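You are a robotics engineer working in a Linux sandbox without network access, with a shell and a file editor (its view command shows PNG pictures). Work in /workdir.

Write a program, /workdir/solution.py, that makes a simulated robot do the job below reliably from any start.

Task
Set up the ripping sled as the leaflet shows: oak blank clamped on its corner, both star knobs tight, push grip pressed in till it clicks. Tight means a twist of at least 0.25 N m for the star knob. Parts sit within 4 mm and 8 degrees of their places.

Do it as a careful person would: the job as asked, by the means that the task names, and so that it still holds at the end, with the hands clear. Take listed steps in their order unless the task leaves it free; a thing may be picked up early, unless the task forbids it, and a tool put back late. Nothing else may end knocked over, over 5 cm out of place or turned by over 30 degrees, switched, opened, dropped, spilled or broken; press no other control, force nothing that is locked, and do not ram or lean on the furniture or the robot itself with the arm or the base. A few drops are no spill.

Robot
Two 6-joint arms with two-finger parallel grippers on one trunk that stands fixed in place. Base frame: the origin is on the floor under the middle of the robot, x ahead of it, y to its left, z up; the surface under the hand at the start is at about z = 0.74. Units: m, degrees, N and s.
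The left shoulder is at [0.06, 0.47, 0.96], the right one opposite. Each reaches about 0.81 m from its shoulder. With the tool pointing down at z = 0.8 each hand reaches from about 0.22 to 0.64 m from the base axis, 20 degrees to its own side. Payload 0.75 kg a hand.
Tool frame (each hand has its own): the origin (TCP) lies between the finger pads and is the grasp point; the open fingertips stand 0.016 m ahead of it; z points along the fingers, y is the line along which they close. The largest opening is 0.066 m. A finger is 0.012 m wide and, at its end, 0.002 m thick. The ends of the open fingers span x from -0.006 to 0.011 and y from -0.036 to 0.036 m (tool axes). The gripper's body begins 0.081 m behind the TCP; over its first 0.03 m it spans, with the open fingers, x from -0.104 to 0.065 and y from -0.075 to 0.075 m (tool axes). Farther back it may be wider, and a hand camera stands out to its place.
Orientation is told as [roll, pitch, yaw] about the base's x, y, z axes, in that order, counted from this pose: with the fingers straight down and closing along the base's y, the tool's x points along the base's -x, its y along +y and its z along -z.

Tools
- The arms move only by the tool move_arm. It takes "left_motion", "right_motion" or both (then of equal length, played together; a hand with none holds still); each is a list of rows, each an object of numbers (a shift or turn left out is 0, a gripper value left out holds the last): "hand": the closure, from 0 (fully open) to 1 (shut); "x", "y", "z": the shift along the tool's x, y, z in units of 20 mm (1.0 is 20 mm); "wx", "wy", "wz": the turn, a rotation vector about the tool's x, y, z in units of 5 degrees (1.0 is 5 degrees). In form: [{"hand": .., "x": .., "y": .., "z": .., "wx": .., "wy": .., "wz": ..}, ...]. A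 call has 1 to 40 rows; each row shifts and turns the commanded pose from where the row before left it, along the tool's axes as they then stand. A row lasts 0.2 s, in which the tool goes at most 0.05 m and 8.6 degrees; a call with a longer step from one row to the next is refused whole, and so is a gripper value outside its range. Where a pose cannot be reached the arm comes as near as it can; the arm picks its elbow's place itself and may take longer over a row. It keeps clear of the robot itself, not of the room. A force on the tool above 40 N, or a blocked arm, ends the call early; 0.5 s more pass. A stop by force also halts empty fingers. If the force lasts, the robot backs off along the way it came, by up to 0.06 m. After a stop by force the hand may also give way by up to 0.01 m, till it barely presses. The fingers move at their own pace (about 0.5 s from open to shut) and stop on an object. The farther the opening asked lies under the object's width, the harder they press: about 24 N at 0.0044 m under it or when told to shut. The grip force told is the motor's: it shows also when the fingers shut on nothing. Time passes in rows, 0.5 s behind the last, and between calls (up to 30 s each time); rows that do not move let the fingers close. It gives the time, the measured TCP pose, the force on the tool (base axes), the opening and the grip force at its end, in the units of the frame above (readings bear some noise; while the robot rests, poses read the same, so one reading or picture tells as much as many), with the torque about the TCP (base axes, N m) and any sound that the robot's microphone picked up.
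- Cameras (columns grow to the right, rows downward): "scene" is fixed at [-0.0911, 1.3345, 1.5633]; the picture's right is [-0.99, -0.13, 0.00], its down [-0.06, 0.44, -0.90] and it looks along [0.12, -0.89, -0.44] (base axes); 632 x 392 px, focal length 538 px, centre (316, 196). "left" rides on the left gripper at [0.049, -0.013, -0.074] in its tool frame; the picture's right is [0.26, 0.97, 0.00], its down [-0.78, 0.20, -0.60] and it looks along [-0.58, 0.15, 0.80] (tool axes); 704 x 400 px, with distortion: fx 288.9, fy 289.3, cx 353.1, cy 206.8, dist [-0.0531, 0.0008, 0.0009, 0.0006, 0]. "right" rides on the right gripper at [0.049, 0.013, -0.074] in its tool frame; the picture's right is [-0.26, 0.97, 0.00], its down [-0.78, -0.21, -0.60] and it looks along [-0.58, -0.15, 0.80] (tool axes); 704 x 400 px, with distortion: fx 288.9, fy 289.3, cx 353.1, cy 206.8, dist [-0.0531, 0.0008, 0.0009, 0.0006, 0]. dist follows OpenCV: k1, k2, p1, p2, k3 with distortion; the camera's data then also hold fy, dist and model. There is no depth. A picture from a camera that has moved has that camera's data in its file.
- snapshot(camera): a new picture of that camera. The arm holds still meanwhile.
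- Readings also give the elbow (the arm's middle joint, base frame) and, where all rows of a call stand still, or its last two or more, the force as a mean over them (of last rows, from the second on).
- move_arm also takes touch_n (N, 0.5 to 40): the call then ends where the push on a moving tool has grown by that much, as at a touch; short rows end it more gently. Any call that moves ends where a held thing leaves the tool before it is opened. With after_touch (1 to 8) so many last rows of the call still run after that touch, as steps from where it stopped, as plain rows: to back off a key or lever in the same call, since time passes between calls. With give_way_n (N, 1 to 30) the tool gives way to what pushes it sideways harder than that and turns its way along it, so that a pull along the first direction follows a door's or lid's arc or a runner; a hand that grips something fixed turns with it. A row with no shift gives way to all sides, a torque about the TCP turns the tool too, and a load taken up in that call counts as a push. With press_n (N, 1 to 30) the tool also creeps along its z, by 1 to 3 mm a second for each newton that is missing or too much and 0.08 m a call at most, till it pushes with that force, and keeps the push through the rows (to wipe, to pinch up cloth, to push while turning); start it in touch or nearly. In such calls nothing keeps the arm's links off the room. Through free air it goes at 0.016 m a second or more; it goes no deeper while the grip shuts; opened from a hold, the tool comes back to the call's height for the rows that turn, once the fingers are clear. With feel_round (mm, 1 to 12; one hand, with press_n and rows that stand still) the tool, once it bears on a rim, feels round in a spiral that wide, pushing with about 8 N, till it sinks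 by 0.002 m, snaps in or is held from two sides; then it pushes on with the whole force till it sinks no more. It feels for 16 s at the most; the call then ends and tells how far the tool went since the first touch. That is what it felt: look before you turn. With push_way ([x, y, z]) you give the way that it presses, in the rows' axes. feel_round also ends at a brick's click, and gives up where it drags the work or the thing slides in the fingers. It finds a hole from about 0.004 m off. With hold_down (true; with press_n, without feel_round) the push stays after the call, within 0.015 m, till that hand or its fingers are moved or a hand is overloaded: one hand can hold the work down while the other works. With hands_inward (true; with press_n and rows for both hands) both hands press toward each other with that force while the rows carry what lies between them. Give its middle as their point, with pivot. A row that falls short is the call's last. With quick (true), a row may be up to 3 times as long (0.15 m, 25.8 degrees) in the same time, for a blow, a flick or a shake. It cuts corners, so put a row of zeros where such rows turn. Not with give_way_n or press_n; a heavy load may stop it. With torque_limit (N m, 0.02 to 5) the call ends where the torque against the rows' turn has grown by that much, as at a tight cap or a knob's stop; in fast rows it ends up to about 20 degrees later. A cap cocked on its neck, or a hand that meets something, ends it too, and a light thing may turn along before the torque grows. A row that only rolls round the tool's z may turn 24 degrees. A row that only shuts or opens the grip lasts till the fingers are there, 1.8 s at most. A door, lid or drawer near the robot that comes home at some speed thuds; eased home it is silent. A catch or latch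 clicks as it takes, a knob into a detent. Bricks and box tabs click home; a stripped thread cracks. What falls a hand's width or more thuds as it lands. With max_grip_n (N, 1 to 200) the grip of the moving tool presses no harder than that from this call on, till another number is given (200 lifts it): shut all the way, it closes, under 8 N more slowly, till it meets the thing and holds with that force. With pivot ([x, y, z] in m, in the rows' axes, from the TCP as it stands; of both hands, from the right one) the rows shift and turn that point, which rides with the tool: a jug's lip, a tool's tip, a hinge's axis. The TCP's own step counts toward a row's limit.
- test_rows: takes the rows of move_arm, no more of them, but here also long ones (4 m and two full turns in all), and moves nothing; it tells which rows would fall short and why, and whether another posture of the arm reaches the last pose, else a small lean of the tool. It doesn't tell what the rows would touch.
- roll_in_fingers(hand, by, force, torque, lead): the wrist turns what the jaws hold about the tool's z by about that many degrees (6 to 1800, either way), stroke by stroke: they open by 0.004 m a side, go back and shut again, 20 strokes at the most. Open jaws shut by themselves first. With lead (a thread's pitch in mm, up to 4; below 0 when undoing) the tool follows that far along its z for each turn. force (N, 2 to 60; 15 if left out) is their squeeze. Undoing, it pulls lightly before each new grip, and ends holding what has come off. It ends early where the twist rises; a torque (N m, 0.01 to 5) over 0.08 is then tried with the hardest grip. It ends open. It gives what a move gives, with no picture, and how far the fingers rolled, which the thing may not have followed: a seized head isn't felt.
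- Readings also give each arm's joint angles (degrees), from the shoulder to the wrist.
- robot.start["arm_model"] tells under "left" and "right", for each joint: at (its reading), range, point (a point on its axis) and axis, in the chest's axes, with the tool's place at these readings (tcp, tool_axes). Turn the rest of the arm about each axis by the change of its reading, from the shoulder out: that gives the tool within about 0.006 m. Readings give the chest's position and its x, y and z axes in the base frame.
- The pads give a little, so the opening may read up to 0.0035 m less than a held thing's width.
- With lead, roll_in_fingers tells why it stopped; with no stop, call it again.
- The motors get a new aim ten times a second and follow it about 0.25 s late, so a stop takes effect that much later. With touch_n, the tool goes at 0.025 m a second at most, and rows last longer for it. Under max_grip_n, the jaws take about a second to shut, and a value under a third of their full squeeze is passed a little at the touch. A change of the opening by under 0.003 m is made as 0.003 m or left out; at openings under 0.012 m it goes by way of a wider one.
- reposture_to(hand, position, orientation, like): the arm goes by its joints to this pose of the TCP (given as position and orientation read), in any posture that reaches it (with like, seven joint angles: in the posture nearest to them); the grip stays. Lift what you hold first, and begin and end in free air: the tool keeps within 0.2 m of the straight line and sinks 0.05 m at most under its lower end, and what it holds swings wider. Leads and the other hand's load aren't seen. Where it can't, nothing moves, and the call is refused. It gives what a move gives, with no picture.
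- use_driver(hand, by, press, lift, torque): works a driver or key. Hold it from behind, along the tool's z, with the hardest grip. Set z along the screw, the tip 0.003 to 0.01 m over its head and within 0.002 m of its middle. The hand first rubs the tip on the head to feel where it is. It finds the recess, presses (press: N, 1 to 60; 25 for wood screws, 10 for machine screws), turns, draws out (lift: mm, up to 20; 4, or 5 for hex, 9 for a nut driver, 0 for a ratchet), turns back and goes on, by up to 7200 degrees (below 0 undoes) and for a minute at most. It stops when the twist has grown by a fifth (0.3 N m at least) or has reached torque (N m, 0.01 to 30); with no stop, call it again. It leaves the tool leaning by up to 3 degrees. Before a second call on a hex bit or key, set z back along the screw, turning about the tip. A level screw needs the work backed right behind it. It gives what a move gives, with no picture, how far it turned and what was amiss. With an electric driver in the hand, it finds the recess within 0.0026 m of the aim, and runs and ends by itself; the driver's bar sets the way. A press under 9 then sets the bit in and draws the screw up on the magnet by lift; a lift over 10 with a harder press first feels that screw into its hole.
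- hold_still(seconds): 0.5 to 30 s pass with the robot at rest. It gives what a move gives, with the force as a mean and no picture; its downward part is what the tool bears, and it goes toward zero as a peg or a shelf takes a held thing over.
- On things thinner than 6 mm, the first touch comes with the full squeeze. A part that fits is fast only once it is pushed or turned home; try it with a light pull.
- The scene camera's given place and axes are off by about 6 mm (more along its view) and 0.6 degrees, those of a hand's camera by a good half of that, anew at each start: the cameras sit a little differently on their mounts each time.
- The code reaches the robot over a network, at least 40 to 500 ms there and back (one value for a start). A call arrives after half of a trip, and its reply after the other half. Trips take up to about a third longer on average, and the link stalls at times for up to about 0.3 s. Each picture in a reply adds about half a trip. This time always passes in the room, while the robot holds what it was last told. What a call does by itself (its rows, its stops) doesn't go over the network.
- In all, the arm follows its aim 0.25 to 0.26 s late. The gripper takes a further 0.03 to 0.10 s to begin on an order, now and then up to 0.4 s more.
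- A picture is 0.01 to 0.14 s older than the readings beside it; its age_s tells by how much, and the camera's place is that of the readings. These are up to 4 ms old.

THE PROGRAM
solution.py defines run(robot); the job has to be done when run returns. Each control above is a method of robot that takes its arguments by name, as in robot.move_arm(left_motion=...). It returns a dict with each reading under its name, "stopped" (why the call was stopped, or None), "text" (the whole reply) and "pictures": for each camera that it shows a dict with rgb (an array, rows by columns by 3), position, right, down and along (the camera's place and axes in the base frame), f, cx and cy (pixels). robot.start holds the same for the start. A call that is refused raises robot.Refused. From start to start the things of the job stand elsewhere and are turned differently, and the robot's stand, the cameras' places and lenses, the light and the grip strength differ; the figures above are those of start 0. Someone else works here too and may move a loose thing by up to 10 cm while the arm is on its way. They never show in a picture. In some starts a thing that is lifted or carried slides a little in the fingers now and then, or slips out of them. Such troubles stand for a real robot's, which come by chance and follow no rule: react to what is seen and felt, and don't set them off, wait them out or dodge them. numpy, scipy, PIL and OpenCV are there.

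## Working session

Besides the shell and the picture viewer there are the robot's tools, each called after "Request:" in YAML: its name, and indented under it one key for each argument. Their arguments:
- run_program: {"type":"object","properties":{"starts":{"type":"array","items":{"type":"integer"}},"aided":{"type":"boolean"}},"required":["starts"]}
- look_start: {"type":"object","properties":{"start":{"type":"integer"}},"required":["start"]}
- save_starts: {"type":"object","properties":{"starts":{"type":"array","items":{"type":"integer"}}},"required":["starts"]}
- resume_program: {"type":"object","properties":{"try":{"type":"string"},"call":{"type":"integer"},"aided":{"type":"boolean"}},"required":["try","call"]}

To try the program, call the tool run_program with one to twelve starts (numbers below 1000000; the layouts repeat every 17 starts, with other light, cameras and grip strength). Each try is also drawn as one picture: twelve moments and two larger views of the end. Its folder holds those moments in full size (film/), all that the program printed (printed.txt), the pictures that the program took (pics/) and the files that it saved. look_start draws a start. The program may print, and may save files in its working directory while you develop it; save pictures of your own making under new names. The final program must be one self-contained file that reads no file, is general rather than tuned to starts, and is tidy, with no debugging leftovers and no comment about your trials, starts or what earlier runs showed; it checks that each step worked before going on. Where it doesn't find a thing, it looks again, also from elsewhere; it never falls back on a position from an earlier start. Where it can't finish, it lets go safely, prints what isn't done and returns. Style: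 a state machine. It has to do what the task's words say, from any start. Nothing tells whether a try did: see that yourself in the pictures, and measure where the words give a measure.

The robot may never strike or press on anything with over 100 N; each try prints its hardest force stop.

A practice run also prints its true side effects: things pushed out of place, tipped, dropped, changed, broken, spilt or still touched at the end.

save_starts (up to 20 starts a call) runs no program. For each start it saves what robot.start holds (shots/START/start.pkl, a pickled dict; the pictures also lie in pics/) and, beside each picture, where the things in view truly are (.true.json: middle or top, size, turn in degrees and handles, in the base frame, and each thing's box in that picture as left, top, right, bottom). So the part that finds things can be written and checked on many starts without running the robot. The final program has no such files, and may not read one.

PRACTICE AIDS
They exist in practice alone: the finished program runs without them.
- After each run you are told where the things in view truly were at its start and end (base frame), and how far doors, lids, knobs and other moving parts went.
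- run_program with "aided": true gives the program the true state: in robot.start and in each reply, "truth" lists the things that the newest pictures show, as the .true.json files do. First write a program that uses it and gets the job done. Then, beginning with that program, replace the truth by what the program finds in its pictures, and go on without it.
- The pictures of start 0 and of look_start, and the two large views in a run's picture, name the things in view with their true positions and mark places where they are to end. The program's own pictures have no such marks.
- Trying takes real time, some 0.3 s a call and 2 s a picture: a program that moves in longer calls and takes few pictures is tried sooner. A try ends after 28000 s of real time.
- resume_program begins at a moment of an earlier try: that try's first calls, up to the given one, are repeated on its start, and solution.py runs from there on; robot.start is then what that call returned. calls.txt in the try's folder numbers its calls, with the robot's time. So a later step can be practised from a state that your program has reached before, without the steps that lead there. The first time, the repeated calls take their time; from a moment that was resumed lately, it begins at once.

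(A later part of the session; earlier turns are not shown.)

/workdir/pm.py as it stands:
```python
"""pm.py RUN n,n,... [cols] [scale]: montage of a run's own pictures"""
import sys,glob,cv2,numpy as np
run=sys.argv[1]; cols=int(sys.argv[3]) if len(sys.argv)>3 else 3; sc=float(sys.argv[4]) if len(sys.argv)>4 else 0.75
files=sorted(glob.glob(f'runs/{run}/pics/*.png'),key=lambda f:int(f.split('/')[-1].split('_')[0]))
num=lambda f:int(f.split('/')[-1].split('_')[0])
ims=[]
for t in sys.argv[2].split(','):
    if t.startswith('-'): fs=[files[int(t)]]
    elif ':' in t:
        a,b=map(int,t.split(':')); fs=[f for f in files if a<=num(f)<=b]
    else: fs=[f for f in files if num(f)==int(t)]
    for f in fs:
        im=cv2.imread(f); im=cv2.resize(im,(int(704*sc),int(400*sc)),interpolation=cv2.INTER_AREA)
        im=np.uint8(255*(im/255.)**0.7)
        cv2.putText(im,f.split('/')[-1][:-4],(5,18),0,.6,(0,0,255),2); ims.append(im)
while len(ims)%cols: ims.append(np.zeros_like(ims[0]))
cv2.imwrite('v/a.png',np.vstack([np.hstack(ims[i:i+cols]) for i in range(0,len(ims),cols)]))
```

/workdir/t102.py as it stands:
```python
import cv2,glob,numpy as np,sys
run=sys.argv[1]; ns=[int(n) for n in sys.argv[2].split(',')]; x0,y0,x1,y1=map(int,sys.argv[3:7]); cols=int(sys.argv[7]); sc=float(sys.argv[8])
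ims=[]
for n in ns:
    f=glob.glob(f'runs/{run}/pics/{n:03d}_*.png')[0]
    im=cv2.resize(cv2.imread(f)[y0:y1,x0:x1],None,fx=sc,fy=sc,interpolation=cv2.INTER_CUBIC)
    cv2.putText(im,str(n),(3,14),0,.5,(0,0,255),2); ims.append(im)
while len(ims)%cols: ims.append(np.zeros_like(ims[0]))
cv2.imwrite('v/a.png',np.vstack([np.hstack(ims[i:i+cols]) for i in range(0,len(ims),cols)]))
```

View /workdir/v/a.png

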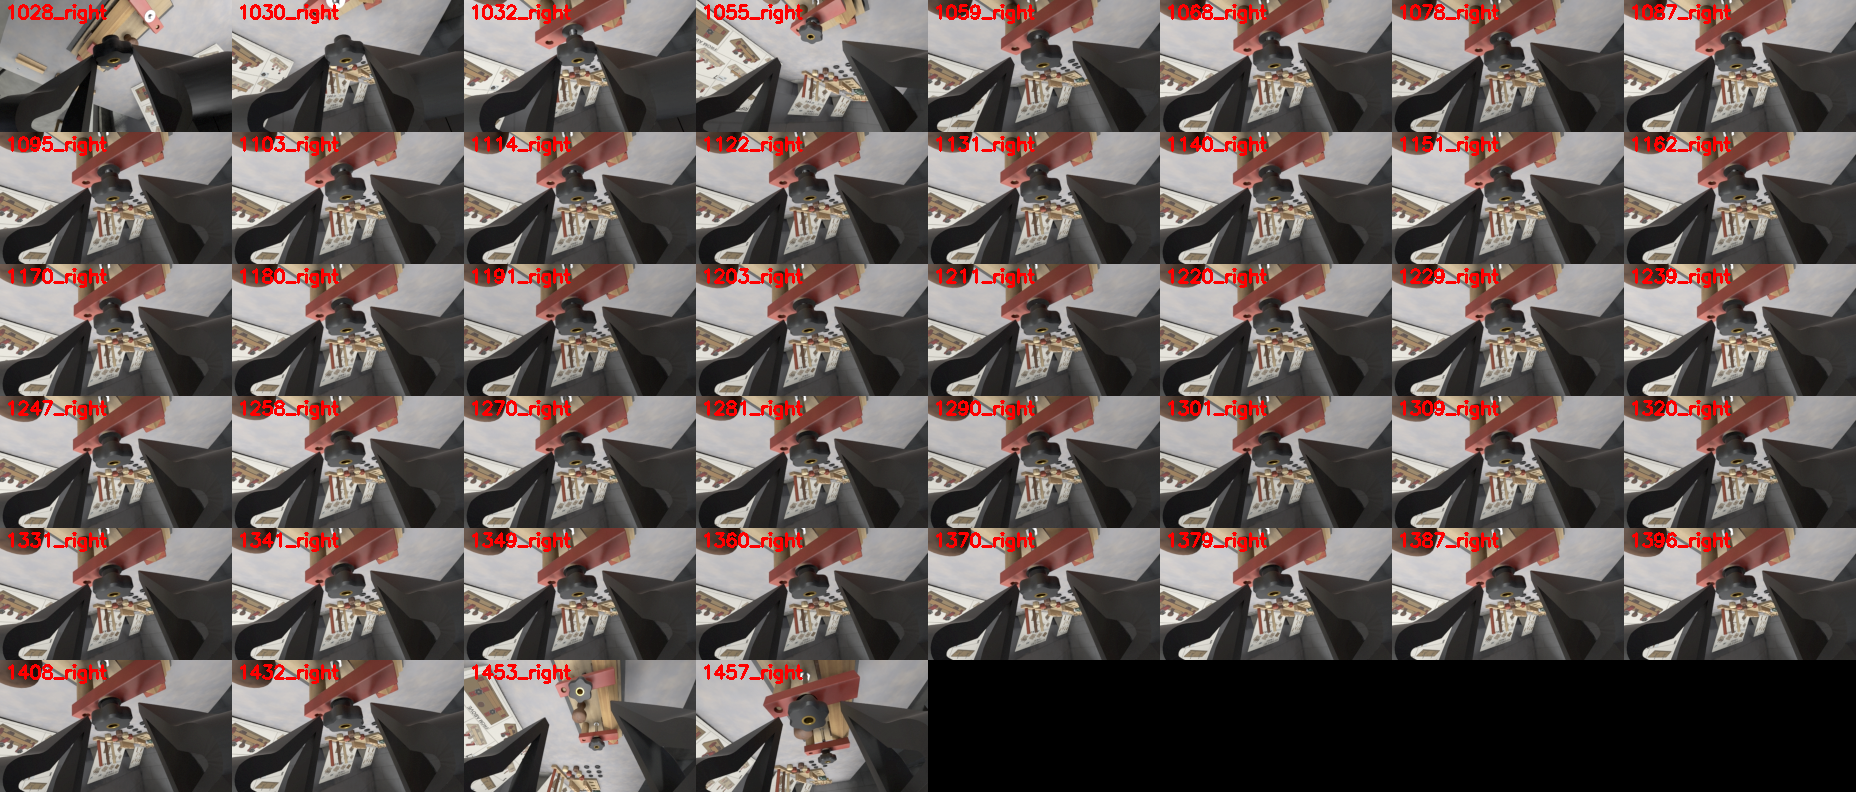

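```bash
cd /workdir && ./py t102.py 060_start220 780,837,902,927,940,951,977,981,1010,1014,1069,1074,1131,1135,1194,1198,1223,1227,1255,1259 170 0 530 270 5 1.0; grep -n "def bear" -A22 src/f_arm.py; grep -n "def follow" -A32 src/f_arm.py; grep -n "PITCH =\|TIGHT =\|PITCH,\|MOST_TROUBLES" src/*.py | head; sed -n 10,20p src/l_job.py; sed -n 183,196p src/k_hands.py
```

```text
270:    def bear(self, force, point):
271-        """Leans straight down with a point of the tool."""
272-        friction = 0.8 * FRICTION * np.tanh(self.jacobian(point, self.q)[:, 2] / -0.05)
273-        aim = self.q - self.sag(self.q) + self.load(force, point, self.q) + friction
274-        self.play(self.route([aim], 0.008) + [aim])
275-
276-    def feel(self, force, radius):
277-        """Presses straight down and feels round for a hole, within so many millimetres."""
278-        self.play([self.aim] * 3, press_n=force, push_way=(-self.pose()[2, :3]).tolist(), feel_round=radius)
279-        say("   felt:", str(self.link.reply["stopped"])[:110])  #dev
280-        self.sync()
281-
282-    def grip(self, width):
283-        self.play([self.aim] * 3, hand=1 - width / OPEN)
284-
285-
286-class Sight:
287-    """A picture together with the readings at which it was taken."""
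288-
289-    def __init__(self, arm, picture):
290-        self.arm, self.q, self.width = arm, arm.q.copy(), arm.width
291-        self.view = View(picture)
292-
205:    def follow(self, poses, pace, force=0, **options):
206-        """Goes through poses that lie close together, each joint taking up its friction as it sets off."""
207-        q, aims, most = self.q, [], FRICTION + 0.4 * DEG
208-        slack = np.clip(self.slack() - self.load(force, PAD, q), -most, most)
209-        for goal in self.joints(np.array(poses))[0]:
210-            if np.abs(goal - q).max() > 0.6:
211-                raise Trouble("the wrist would swing round")
212-            slack = self.take_up(slack, goal - q)
213-            aims += [end - self.sag(end) + slack + self.load(force, PAD, end) for end in (q, goal)]
214-            q = goal
215-        return self.play(self.route(aims, pace), **options)
216-
217-    def glide(self, goal, pace=0.012, **options):
218-        """Goes to a pose in a straight line."""
219-        start = self.pose()
220-        way = gap(start, goal)
221-        count = int(max(norm(way[:3]) / 0.015, norm(way[3:]) / 0.1)) + 1
222-        return self.follow([start @ nudge(way * (k + 1) / count) for k in range(count)], pace, **options)
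223-
224-    def step(self, change):
225-        """Moves the joints by a little; those that aren't to move keep their slack."""
226-        slack = self.take_up(np.clip(self.slack(), -2.5 * FRICTION, 2.5 * FRICTION), change)
227-        self.play(self.route([self.q - self.sag(self.q) + slack + change], 0.02))
228-
229-    def settle(self, goal, point, across, height, tries=7, short=0.0):
230-        """Edges a point of the tool toward where it is at the goal, to within so much.
231-
232-        With short, it stays so far above the goal, on the line along which the shoulder alone would lower it.
233-        """
234-        down = self.jacobian(point, self.q)[1] if short else UP
235-
236-        def miss(q):
237-            pose = self.pose(q)
src/i_plan.py:7:PITCH = 1.25 * MM
src/k_hands.py:6:TIGHT = 0.25
src/l_job.py:24:    MOST_TROUBLES = 10
src/l_job.py:44:                state = self.recover if self.troubles <= self.MOST_TROUBLES else None
def leaflet():
    """The leaflet's steps in their order, each with its seats."""
    return [pair(VEE, -32, 70, -8, 8), pair(STOP, -32, 129, -14, 14), [Seat(GRIP, 38, 0, -12.8, 13)],
            pair(POST, 44, 70, -13, 13), [Seat(BLANK, -32, 0, 29, 30, roll=45)], pair(BAR, 10, 70, 50, 26),
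            pair(WASHER, 10, 70, 66, 10, ease=5.5), pair(KNOB, 10, 70, 67.5, 8.5, ease=7.3, sweep=4)]


# Where to aim beside a seat's middle, try after try, in millimetres.
ROSETTE = mm((0, 0), (0, 0), (0, 1.3), (0, -1.3), (1.3, 0), (-1.3, 0))


    def start_thread(self, thing, hold, seat, seated, aside):
        """Sets a held knob on its stud and turns it with a light push; tells whether the thread has caught it."""
        arm, point = hold.arm, apply(thing.local, mm(0, 0, 18))
        goal = self.enter(thing, hold, seat, seated, aside)
        self.lower(thing, goal, seat.depth)
        arm.bear(3, point)
        say("   bears", (thing.pose - goal)[:3, 3] / MM)  #dev
        seat.turned = self.orbit(arm, point, 60 * DEG, 0.01, 3)
        say("   threaded", (thing.pose - goal)[:3, 3] / MM)  #dev
        if arm.is_held(point):
            return True
        self.orbit(arm, point, -seat.turned - 8 * DEG, 0.01)
        return False
```

View /workdir/v/a.png

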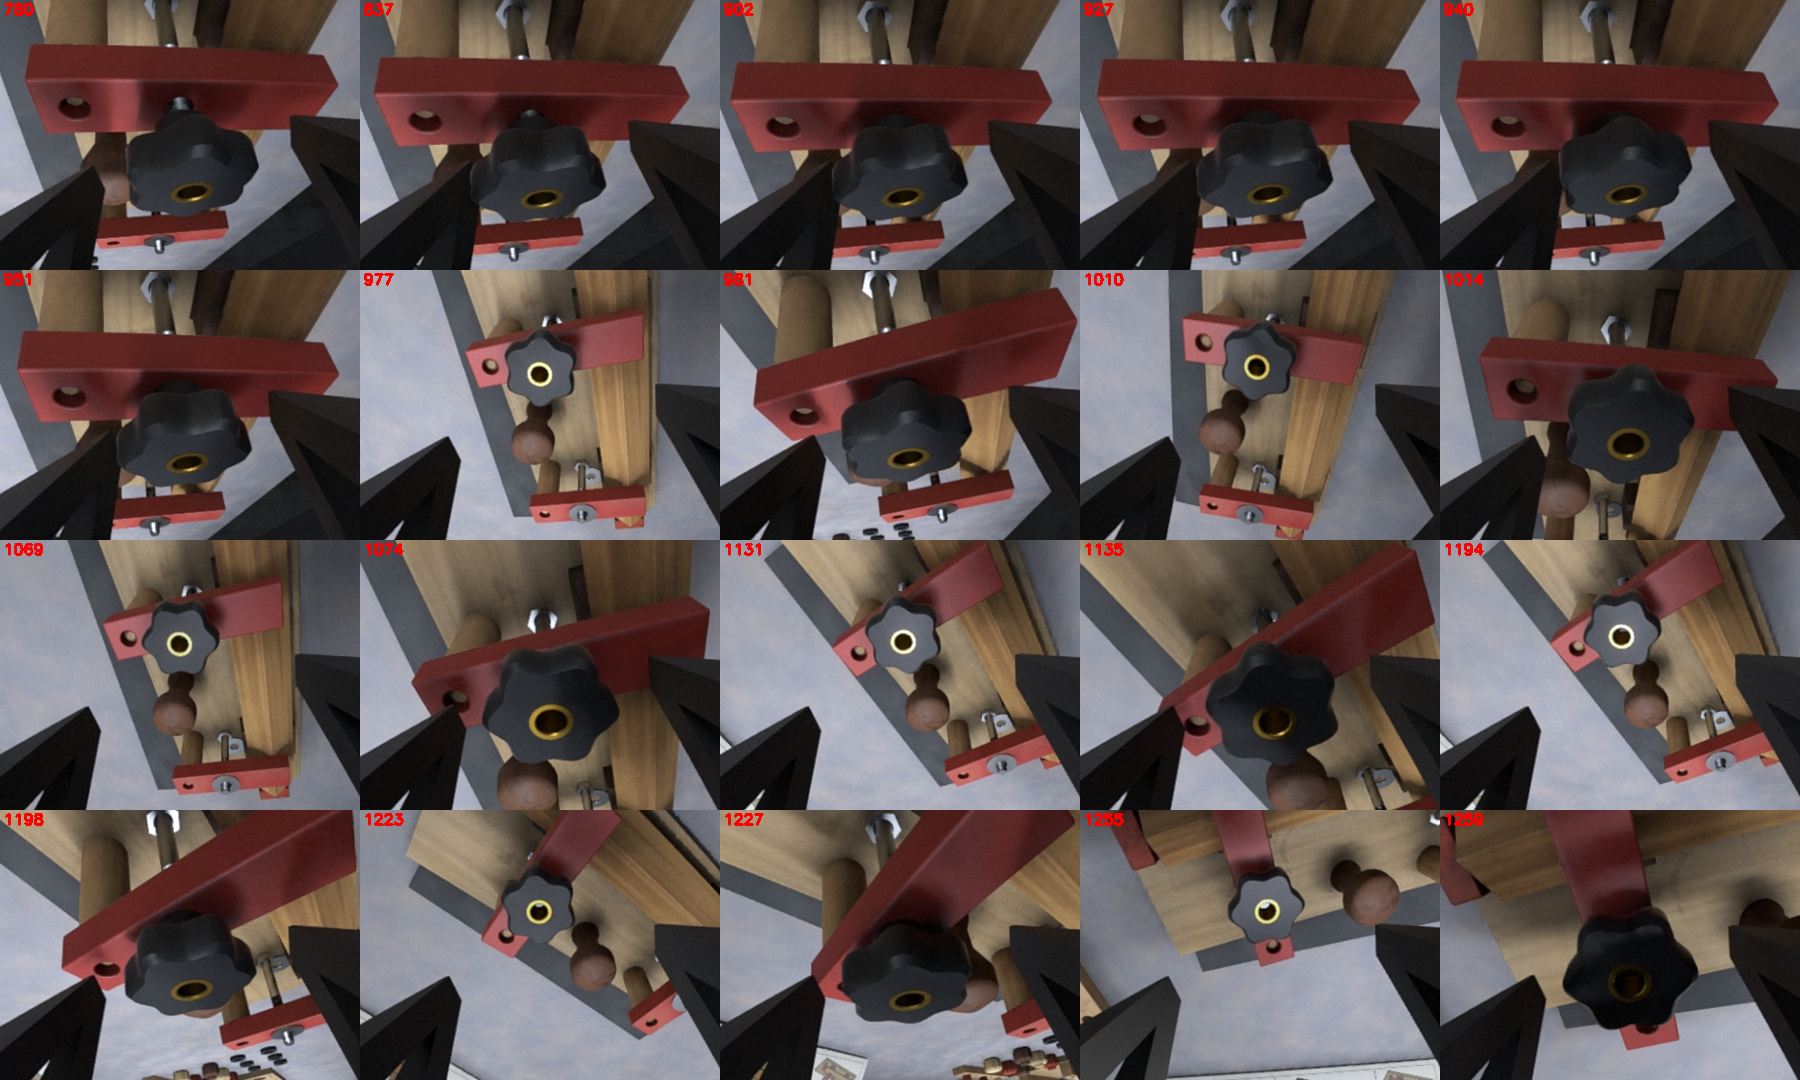

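```bash
cd /workdir; ./py pm.py 060_start220 619:762 6 0.45; sed -n 92,173p src/l_job.py; sed -n 134,182p src/k_hands.py; grep -n "def verify\|def is_seated\|def seated\|def confirm\|def recheck" -A28 src/j_rig.py
```

```text
    def fetch(self):
        """Takes the part up."""
        plan = self.plan
        self.foreman.shunned.append(plan.thing.pose @ plan.hold.grasp)
        if self.rig.take(plan.thing, plan.hold, self.doubts > 1):
            self.doubts = 0
            return self.carry
        self.foreman.shunned.pop()
        self.doubts += 1
        return self.choose

    def carry(self):
        """Brings the part over its goal; plans anew if it has slid in the fingers or the sled has moved."""
        rig, plan = self.rig, self.plan
        thing, hold, sled = plan.thing, plan.hold, rig.sled.pose
        self.foreman.vacate(thing)
        over = shift(z=plan.seat.depth if plan.seat else 0)
        sight = rig.hover(thing, hold, over @ plan.target)
        if plan.seat and thing.kind is not BLANK and rig.fix(sight, 21) is None:
            rig.regain(hold.arm)
            rig.hover(thing, hold, over @ rig.sled.pose @ inv(sled) @ plan.target)
        if plan.seat:
            plan.target = rig.sled.pose @ inv(sled) @ plan.target
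        slid = gap(hold.shut, inv(thing.local))
        askew = norm(slid[3:]) > 7 * DEG
        # A washer that has missed its stud may have tipped or slid in the fingers; the table sets it level again.
        tipped = thing.kind is WASHER and plan.seat and self.tries > (0 if askew or not thing.seen else 1)
        if tipped or askew or norm(slid[:3]) > 5 * MM or norm(gap(sled, rig.sled.pose)[:2]) > 8 * MM:
            hold.grasp = hold.shut = inv(thing.local)
            hold.cost = 0.0
            planner, seats = self.foreman.planner(thing), self.foreman.seats(thing.kind)
            other = planner.way([hold], plan.seat) if plan.seat and not tipped else planner.indirect([hold], seats[0])
            if other.hold:
                self.plan = other
                tell_plan(self.plan)  #dev
                return self.carry
        return self.insert if plan.seat else self.set_down

    def set_down(self):
        """Puts the part on the table, to be taken anew."""
        self.foreman.stops[self.plan.thing.kind] += 1
        self.rig.set_down(self.plan.thing, self.plan.hold, self.plan.target)
        return self.choose

    def insert(self):
        """Puts the part into its seat and lets go of it."""
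        rig, plan = self.rig, self.plan
        thing, hold, self.seat = plan.thing, plan.hold, plan.seat
        self.seated, aside = inv(rig.sled.pose) @ plan.target, ROSETTE[self.tries % len(ROSETTE)]
        self.tries, rig.link.clicked = self.tries + 1, False
        put_in = rig.start_thread if thing.kind is KNOB else rig.insert
        if not put_in(thing, hold, plan.seat, self.seated, aside) and not (thing.kind is GRIP and rig.link.clicked):
            plan.seat.misses += 1
            if self.tries > len(ROSETTE):
                raise Trouble(f"the {thing.kind.name} doesn't go in")
            hold.arm.sync()
            hold.arm.glide(shift(z=plan.seat.depth + 0.01 + (plan.target - thing.pose)[2, 3]) @ hold.arm.pose(), 0.006)
            plan.target = rig.sled.pose @ self.seated
            return self.carry
        thing.place(thing.pose, rig.gauge)
        rig.withdraw(hold)
        if thing.kind is KNOB:
            self.seat.thing = thing
            return self.screw
        return self.check

    def check(self):
        """Looks whether the part sits in its seat; if it doesn't, it counts as loose again."""
        rig, plan = self.rig, self.plan
        clicked = plan.thing.kind is GRIP and rig.link.clicked
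        if not rig.is_seated(plan.hold.arm, plan.thing, self.seated) and not clicked:
            raise Trouble(f"the {plan.thing.kind.name} isn't in its seat")
        self.seat.thing = plan.thing
        return self.click if plan.thing.kind is GRIP and not clicked else self.tick

    def tick(self):
        """Ticks the seat off."""
        say("DONE", self.seat.kind.name)  #dev
        self.seat.done, self.foreman.shunned, self.foreman.stops = True, [], collections.Counter()
        self.troubles = self.searches = 0
        return self.choose

    def enter(self, thing, hold, seat, seated, aside):
        """Lines a held part up over its seat, which is given in the sled's frame, and starts it in; gives that in the room."""
        arm, goal, over = hold.arm, self.sled.pose @ seated, shift(*aside, seat.depth + 7 * MM)
        for _ in range(3):
            arm.glide(over @ goal @ inv(thing.local), 0.008)
            self.check_grip(thing, hold)
            goal = self.observe(thing, seated)
            if norm(gap(over @ goal, thing.pose) / [1, 1, 2, 12, 12, 12]) < 6 * MM:
                break
        self.dip(thing, shift(*aside, seat.depth) @ goal)
        return shift(*aside) @ goal

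    def dip(self, thing, mouth):
        """Brings a held part to just over the mouth of its seat, and dips it in."""
        arm = thing.carrier
        arm.settle(mouth @ inv(thing.local), thing.local[:3, 3], 0.4 * MM, 1.5 * MM, 9, 3 * MM)
        arm.drop(thing.pose[2, 3] - mouth[2, 3] + 1.5 * MM)
        say("   entered", (thing.pose - mouth)[:3, 3] / MM)  #dev

    def insert(self, thing, hold, seat, seated, aside):
        """Puts a held part into its seat; tells whether it went far enough in to be let go."""
        arm, enough = hold.arm, min(seat.depth - 3.5 * MM, 6.5 * MM)
        goal = self.enter(thing, hold, seat, seated, aside)
        height = self.lower(thing, goal, seat.ease - MM)
        for _ in range(2):
            if height > seat.depth - 2.5 * MM and norm((thing.pose - goal)[:2, 3]) > 0.9 * MM:
                say("   REDIP")  #dev
                self.dip(thing, shift(z=height + MM) @ goal)
                height = self.lower(thing, goal, seat.ease - MM)
        if height > enough and thing.kind not in (WASHER, BLANK):
            arm.feel(8, 3)
            self.gauge.loosen(3 * MM, DEG)
            say("   felt", (thing.middle - apply(goal, thing.kind.middle)) / MM)  #dev
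            self.lower(thing, shift(*(thing.pose - goal)[:2, 3]) @ goal, seat.ease - MM)
        self.check_grip(thing, hold)
        goal = self.observe(thing, seated)
        off = thing.middle - apply(goal, thing.kind.middle)
        if thing.kind is WASHER and norm(off[:2]) < min(1.3 + 0.1 * seat.misses, 2) * MM:
            # The fingertips reach lower than the washer, and come to rest on the bar first.
            resting_height = hold.overhang(inv(thing.local)) + (2 + 0.3 * seat.misses) * MM
            enough = np.clip(resting_height, enough, seat.depth - 0.7 * MM)
        beside = thing.kind is WASHER and norm(off[:2]) > 3 * MM
        inside = off[2] < enough and norm(gap(goal, thing.pose)[3:5]) < 14 * DEG and not beside
        say("   IN" if inside else "   NOT IN", off / MM, gap(goal, thing.pose)[3:] / DEG, "enough", enough / MM)  #dev
        if thing.kind is BLANK and inside:
            arm.settle(goal @ inv(thing.local), thing.local[:3, 3], 1.2 * MM, 2 * MM, 4)
        self.park(self.other(arm))
        return inside

297:    def is_seated(self, arm, thing, seated):
298-        """Looks at a part that was let go in its seat, which is given in the sled's frame, and notes where it truly is."""
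299-        def near(pose, metres):
300-            off = gap(self.sled.pose @ seated, pose)
301-            return norm(off[:3]) < metres and norm(off[3:]) < 7 * DEG
302-
303-        self.use(arm)
304-        kind, sights = thing.kind, self.view(arm, thing, arm.pose()[:3, :3])
305-        if self.fix(sights[0], 21) is None:
306-            self.regain(arm)
307-        # From straight above, an end stop that leans in its pocket looks much like one that stands.
308-        for again in (False, True) if near(thing.pose, 10 * MM) and kind is not STOP else (True,):
309-            sights = sights + self.tour(arm, thing.middle, CLOSE_VIEWS) if again else sights
310-            goal, others = self.sled.pose @ seated, bodies(self.things, thing)
311-            snug = lay_over(kind, goal, resting(kind, goal, 0.7, 2, 0.3, 0.5), sights, others, (3, 2, 1.2, 0.8))
312-            leaning = [goal @ frame(rot_y(a * DEG), mm(-a / 5, 0, 3 + abs(a) / 7)) for a in (-35, -10, 10, 35)]
313-            free = best(lay_over(kind, start, spread(2, 2, 2, 4, 4, 4), sights, others, (6, 4, 2, 1.2, 0.8))
314-                        for start in [goal, thing.pose, shift(z=8 * MM) @ goal] + leaning * (kind in (VEE, STOP)))
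315-            say("   SEATED?", kind.name, snug.score, snug.count, gap(goal, snug.pose) / U6, "free", free.score, gap(goal, free.pose) / U6)  #dev
316-            shown("seated", (kind, (snug if snug.merit > free.merit - 0.1 else free).pose))  #dev
317-            least = max(0.42, free.merit - (0.1 if again or near(free.pose, 5 * MM) else 0.02))
318-            for match in (snug, free):
319-                if match.merit > least and near(match.pose, 3.2 * MM):
320-                    thing.place(match.pose, self.gauge, kind in (VEE, STOP, GRIP, POST, BLANK))
321-                    return True
322-            if free.merit > (0.45 if again else max(0.58, snug.merit + 0.22)):
323-                thing.place(free.pose)
324-                return False
325-        raise Lost(thing)
--
425:    def recheck(self, spot, sights):
426-        """Misses the loose parts near a spot that aren't in their places in these pictures."""
427-        for thing in [thing for thing in self.things if thing.kind.pinches and not thing.carrier]:
428-            if norm(thing.middle - spot) < 0.06 + thing.kind.radius:
429-                match = lay_over(thing.kind, thing.pose, resting(thing.kind, thing.pose, 3, 5, 1.5, 3), sights,
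430-                                 bodies(self.things, thing), (6, 4, 2, 1.2, 0.8))
431-                say("   recheck", thing.kind.name, match.sureness, match.count)  #dev
432-                if match.count > 150 and match.sureness < 0.33:
433-                    self.miss(thing)
434-
435-    def close_ups(self, kind, spot):
436-        """Pictures of a spot, from as close by as suits a thing of this kind."""
437-        arm = min(self.arms, key=lambda arm: norm(arm.shoulder - spot))
438-        self.use(arm)
439-        return self.tour(arm, spot, [(0, 0, 0.15 + kind.radius, 0, 10, roll) for roll in (-75, 0, 75)])
440-
441-    def examine(self, kind, spot, reach, least):
442-        """Looks from close by for a thing of this kind within so far of a spot, however it lies; tells if it is there."""
443-        sights = self.close_ups(kind, spot)
444-        self.recheck(spot, sights)
445-        match = surest(pick_out(kind, spot, reach, sights, self.ground(under), self.things)
446-                       for under in {False, kind is WASHER})[0]
447-        say("   examined", match.sureness, match.merit, apply(match.pose, kind.middle) / MM, "lying", kind.lying(match.pose), "up", match.pose[2, :3])  #dev
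448-        if sights: shown("examine", (kind, match.pose))  #dev
449-        thing = Thing(kind, match.pose)
450-        if match.sureness < least + 0.08 * (self.clutter[Space.cells(thing.middle)] > 0.012):
451-            return False
452-        closer = self.refit(thing, sights)
453-        thing.place((closer if closer.merit > match.merit - 0.08 else match).pose)
```

View /workdir/v/a.png

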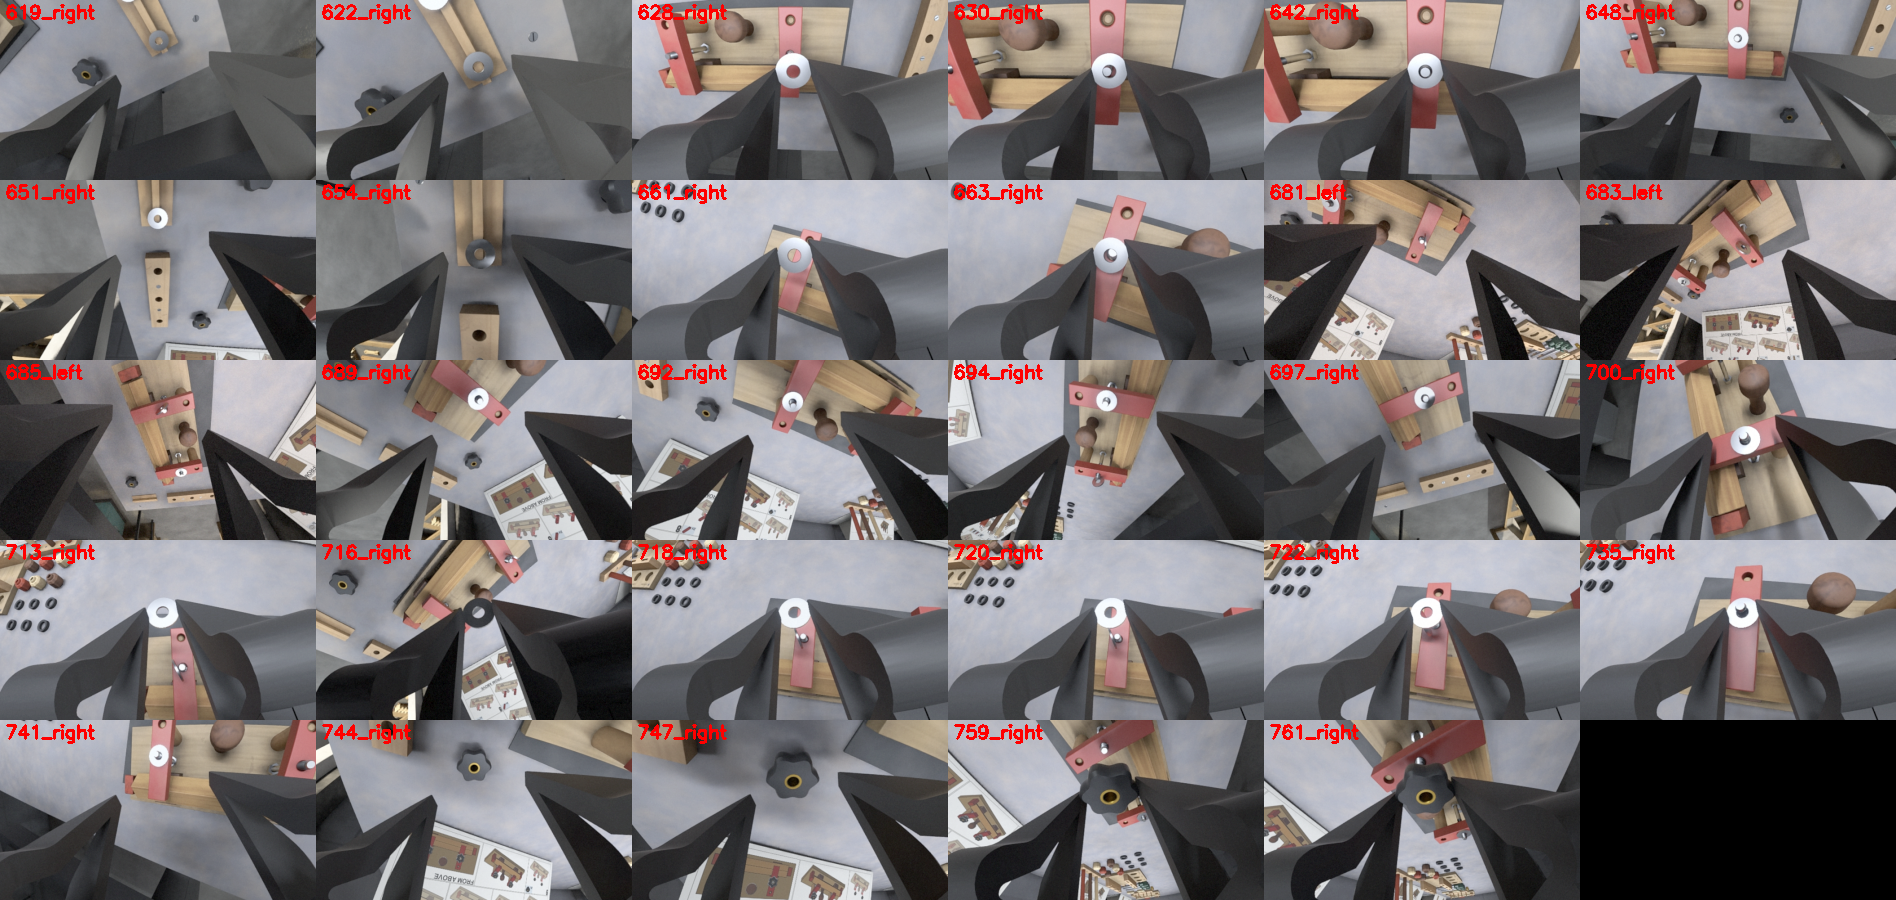

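```bash
cd /workdir && sed -n 326,520p src/j_rig.py; grep -n "def pick_out" -A45 src/h_find.py; sed -n 83,91p src/l_job.py
```

```text
    # ------------------------------------------------------------ looking round

    def overview(self, arm):
        """A picture that shows the sled, and the sled's pose in it."""
        for x, y in ((0.48, 0), (0.45, 0.15), (0.45, -0.15), (0.6, 0), (0.35, 0)):
            for sight in self.tour(arm, np.array([x, y, self.table]), [(0, 0, 0.39, 0, 0, -45)]):
                match = find_sled(sight, SLED.shape, self.table, spread(20, 20, 15, 4, 4, 8))
                if match.score > 0.66 and match.count > 250:
                    return sight, match.pose
        raise Trouble("the sled isn't to be seen")

    def calibrate(self):
        """Finds the sled, and from views of it, how far the arms and their cameras are from their readings."""
        sightings, taken = [], []
        for arm in self.arms:
            self.use(arm)
            first, pose = self.overview(arm)
            if arm is self.arms[0]:
                level = frame(rot_z(heading(pose[:3, 0])), [*pose[:2, 3], self.table]) @ SLED.rests[0]
                self.gauge = Gauge(self.arms, level)
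                self.sled = Thing(SLED, level, self.gauge)
                self.things = [self.sled]
                self.clutter[np.hypot(Space.X - level[0, 3], Space.Y - level[1, 3]) < 0.33] = 0.1
                self.remap()
            sights = [first] + self.tour(arm, self.sled.pose[:3, 3], SLED_VIEWS)
            arm.seat, score = find_mount([sight.unmask().view for sight in sights[:3]], arm.width, arm.seat)
            say("mount", arm.side, score)  #dev
            count = 0
            for sight in sights:
                match = self.lock(sight.mask(), 42)
                if match and match.score > 0.68 and match.count > 60:
                    sightings.append((arm, sight.q, inv(sight.camera) @ match.pose, match.info))
                    self.gauge.learn(sightings, afresh=True)
                    count += 1
            if count < 3 or score < 0.55:
                raise Trouble(f"the {arm.side} camera couldn't be set by the sled")
            taken += sights + self.tour(arm, self.sled.pose[:3, 3], TABLE_VIEWS)
        for sight in taken:
            match = self.lock(sight, 0) if all(sight.q is not q for _, q, _, _ in sightings) else None
            if match and match.score > 0.72 and match.count > 150:
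                sightings.append((sight.arm, sight.q, inv(sight.camera) @ match.pose, match.info))
        self.gauge.learn(sightings, afresh=True)
        self.gauge.anchor()
        self.table = (self.sled.pose @ inv(SLED.rests[0]))[2, 3]
        say("errors", [arm.errors[5:11] / DEG for arm in self.arms], "sled", self.sled.pose[:3, 3] / MM)  #dev
        return taken

    def lacking(self, kind):
        return kind.count - sum(thing.kind is kind for thing in self.things)

    def take_stock(self, sights):
        """Adds the things that these pictures show on the table and that aren't known yet, and maps the rest."""
        for kind in filter(self.lacking, KINDS):
            seeds = seeds_for(kind, sights, self.table, self.things, self.lacking(kind))
            self.things += find(kind, seeds, sights, self.things, self.lacking(kind))
        self.map_table(sights)

    def map_table(self, sights):
        """Notes what else stands on the table, and the bare table among the kit."""
        heights, bare = carve(sights, self.table, self.things)
        self.clutter = heights * ~(footprints(self.things, self.table, 0.012) & (heights < 0.03))
        among = np.zeros(heights.shape, np.uint8)
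        corners = np.argwhere(footprints(self.things, self.table, 0.008))[:, ::-1].astype(np.int32)
        cv2.fillConvexPoly(among, cv2.convexHull(corners), 1)
        self.bare = (bare | footprints(self.things[1:], self.table, 0.012)) & (cv2.dilate(among, np.ones((13, 13))) > 0)
        self.remap()

    def ground(self, under=False):
        """The table with the known things on it, or with all but those that a washer can get under."""
        things = [thing for thing in self.things if not (under and thing.kind in (BAR, BLANK) and thing.carrier)]
        return Space(self.table, np.zeros_like(self.clutter), self.bare, bodies(things), True)

    def suspects(self, kind, spot, reach, sights):
        """The places within so far of a spot where the pictures hint at a thing of this kind, the likeliest first."""
        ground, turns, places = self.ground(kind is WASHER), lies(kind), []
        tiles = [spot + [x, y, 0] for x, y in itertools.product(np.arange(-12, 13) * 0.1, repeat=2) if math.hypot(x, y) <= reach]
        away = cv2.distanceTransform(np.uint8(~self.bare), cv2.DIST_L2, 3) * Space.CELL
        guesses = [fallen(kind, turns, tile, 48 * MM, sights, ground, False) for tile in tiles
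                   if PLATFORM[0] < tile[0] < 0.86 and abs(tile[1]) < 0.8 and away[Space.cells(tile)] < 0.22]
        poses = peaks(*map(np.concatenate, zip(*guesses)), 50, 8 * MM) if guesses else []

        def promise(match):
            foreign = self.clutter[Space.cells(apply(match.pose, kind.cloud))].mean() > 0.015
            return match.sureness - 0.3 * min(norm(apply(match.pose, kind.middle) - spot), 0.3) - 0.12 * foreign

        for match in sorted(likeliest(kind, poses, 7, sights, ground, self.things), key=promise, reverse=True):
            middle = apply(match.pose, kind.middle)
            if match.sureness > 0.34 and middle[0] > PLATFORM[0] + 0.02 and all(norm(middle - place) > 0.025 for place in places):
                say("   suspect", match.sureness, middle / MM, "lying", kind.lying(match.pose))  #dev
                places.append(middle)
        return places

    def miss(self, thing):
        """Takes a thing off the map and puts it on the list of those to look for."""
        thing.place(thing.pose)
        self.things.remove(thing)
        self.missing.append(thing)

    def recheck(self, spot, sights):
        """Misses the loose parts near a spot that aren't in their places in these pictures."""
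        for thing in [thing for thing in self.things if thing.kind.pinches and not thing.carrier]:
            if norm(thing.middle - spot) < 0.06 + thing.kind.radius:
                match = lay_over(thing.kind, thing.pose, resting(thing.kind, thing.pose, 3, 5, 1.5, 3), sights,
                                 bodies(self.things, thing), (6, 4, 2, 1.2, 0.8))
                say("   recheck", thing.kind.name, match.sureness, match.count)  #dev
                if match.count > 150 and match.sureness < 0.33:
                    self.miss(thing)

    def close_ups(self, kind, spot):
        """Pictures of a spot, from as close by as suits a thing of this kind."""
        arm = min(self.arms, key=lambda arm: norm(arm.shoulder - spot))
        self.use(arm)
        return self.tour(arm, spot, [(0, 0, 0.15 + kind.radius, 0, 10, roll) for roll in (-75, 0, 75)])

    def examine(self, kind, spot, reach, least):
        """Looks from close by for a thing of this kind within so far of a spot, however it lies; tells if it is there."""
        sights = self.close_ups(kind, spot)
        self.recheck(spot, sights)
        match = surest(pick_out(kind, spot, reach, sights, self.ground(under), self.things)
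                       for under in {False, kind is WASHER})[0]
        say("   examined", match.sureness, match.merit, apply(match.pose, kind.middle) / MM, "lying", kind.lying(match.pose), "up", match.pose[2, :3])  #dev
        if sights: shown("examine", (kind, match.pose))  #dev
        thing = Thing(kind, match.pose)
        if match.sureness < least + 0.08 * (self.clutter[Space.cells(thing.middle)] > 0.012):
            return False
        closer = self.refit(thing, sights)
        thing.place((closer if closer.merit > match.merit - 0.08 else match).pose)
        self.things.append(thing)
        self.clutter[footprints([thing], self.table, 0.015)] = 0
        return True

    def fill_gaps(self, sights):
        """Has a closer look where the survey's pictures hint at the washers' rail or a part that is still lacking."""
        if self.lacking(WASHER):
            self.things = [thing for thing in self.things if thing.kind is not RAIL]
            places = self.suspects(RAIL, self.sled.pose[:3, 3], 1.2, sights)[:2]
            self.take_stock(sights + [sight for place in places for sight in self.close_ups(RAIL, place)])
        for kind in KINDS:
            places = self.suspects(kind, self.sled.pose[:3, 3], 1.2, sights) if kind.pinches and self.lacking(kind) else []
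            for place in places[:3]:
                if self.lacking(kind):
                    self.examine(kind, place, 28 * MM, 0.5)

    def seek(self, kind, spot, rounds):
        """Looks for a missing thing round the spot where it was last, and then all over the table; less choosy each round."""
        sights, seen, least, sled = [], [], 0.46 - 0.025 * rounds, self.sled.pose[:3, 3]
        spot = np.r_[spot[:2], self.table]
        near, far = sorted(self.arms, key=lambda arm: norm(arm.shoulder - spot))
        for arms, point, views, reach in (([near], spot, NEAR_VIEWS, 0.15), ([far], spot, NEAR_VIEWS, 0.45),
                                          ([near, far], sled, TABLE_VIEWS, 1.2)):
            for arm in arms:
                self.use(arm)
                sights += self.tour(arm, point, views, (0, 35, -35)[rounds % 3])
            places = [place for place in self.suspects(kind, spot, reach, sights)
                      if all(norm(place - other) > 0.025 for other in seen)][:4 if point is sled else 2]
            if any(self.examine(kind, place, 28 * MM, least) for place in places):
                return True
            if not seen and self.examine(kind, spot, 72 * MM, least):
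                return True
            seen += places + [spot]
        return False
277:def pick_out(kind, spot, reach, sights, ground, known):
278-    """The best match for a thing that lies within reach of a spot in any way at all."""
279-    matches, middle = [NO_MATCH], shift(*kind.middle)
280-    for turns, propped, count in ((lies(kind), False, 12), (tumbles(kind), True, 40)):
281-        if matches[0].sureness < 0.6:
282-            guesses = peaks(*fallen(kind, turns, spot, reach, sights, ground, propped), count, 8 * MM)
283-            matches = surest(matches + likeliest(kind, guesses, 10 if propped else 5, sights, ground, known))
284-    for steps in np.random.default_rng(0).normal(0, np.r_[mm(2.5, 2.5, 2.5), [6 * DEG] * 3], (3, 8, 6)):
285-        if 0.25 < matches[0].sureness < 0.6:
286-            guesses = [matches[0].pose @ middle @ nudge(step) @ inv(middle) for step in steps]
287-            matches = surest(matches + likeliest(kind, guesses, 10, sights, ground, known))
288-    return matches[0]
289-
290-
291-def silhouettes(sight, things):
292-    """The pixels that these things cover, with a margin."""
293-    covered = np.zeros(sight.view.free.shape, np.uint8)
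294-    for thing in things:
295-        seen = apply(inv(sight.camera) @ thing.pose, thing.kind.cloud[::3])
296-        seen = seen[seen[:, 2] > 0.5 * np.hypot(seen[:, 0], seen[:, 1])]
297-        if len(seen):
298-            cv2.fillConvexPoly(covered, cv2.convexHull(np.rint(sight.view.pixels(seen)).astype(np.int32)), 1)
299-    return cv2.dilate(covered, np.ones((11, 11))) > 0
300-
301-
302-def carve(sights, table, things):
303-    """How high things that aren't known reach over each cell, and which cells were seen to be bare table."""
304-    votes = []
305-    for sight in sights:
306-        view = sight.view
307-        edged = cv2.GaussianBlur(cv2.dilate(view.edges()[0], cv2.getStructuringElement(cv2.MORPH_CROSS, (3, 3))), (0, 0), 1)
308-        marked = (np.linalg.norm(view.colour()[..., :2], axis=2) > 0.1) | (edged > 0.63)
309-        telling = (cv2.erode(view.free, np.ones((5, 5))) > 0) & ~silhouettes(sight, things)
310-        votes.append(np.uint8(np.dstack([marked & telling, ~marked & telling])))
311-    heights, standing, bare = np.zeros(Space.X.shape, np.float32), True, None
312-    for height in np.r_[2:40:6, 40:260:15] * MM:
313-        marks, clears = np.moveaxis(sum(from_above(sight, vote, table + height) for sight, vote in zip(sights, votes)), 2, 0)
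314-        standing = standing & (marks >= 2) & (marks >= 3.0 * clears)
315-        heights[standing] = height * 1.25 + MM
316-        bare = (clears >= 2) & (clears >= 3.0 * marks) if bare is None else bare
317-    return cv2.dilate(cv2.erode(heights, np.ones((2, 2))), np.ones((3, 3))), bare
    def seek(self):
        """Looks for a part that is missing; one that isn't needed yet is looked for again when its turn comes."""
        thing = self.rig.missing[0]
        if not self.rig.seek(thing.kind, thing.middle, self.searches) and thing.kind is self.seat.kind:
            self.searches += 1
            raise Trouble(f"the {thing.kind.name} isn't to be found")
        self.rig.missing.remove(thing)
        return self.choose
```

```bash
cd /workdir && ./py t102.py 060_start220 681,683,685,689,692,694,697,700,741,977,1014,1074 100 0 600 330 4 0.9; grep -n "def vacate" -A10 src/i_plan.py
```

```text
436:    def vacate(self, thing):
437-        """Counts a part as loose again."""
438-        for seat in self.seats(thing.kind):
439-            if seat.thing is thing:
440-                seat.thing, seat.done, seat.snug, seat.tight = None, False, False, False
```

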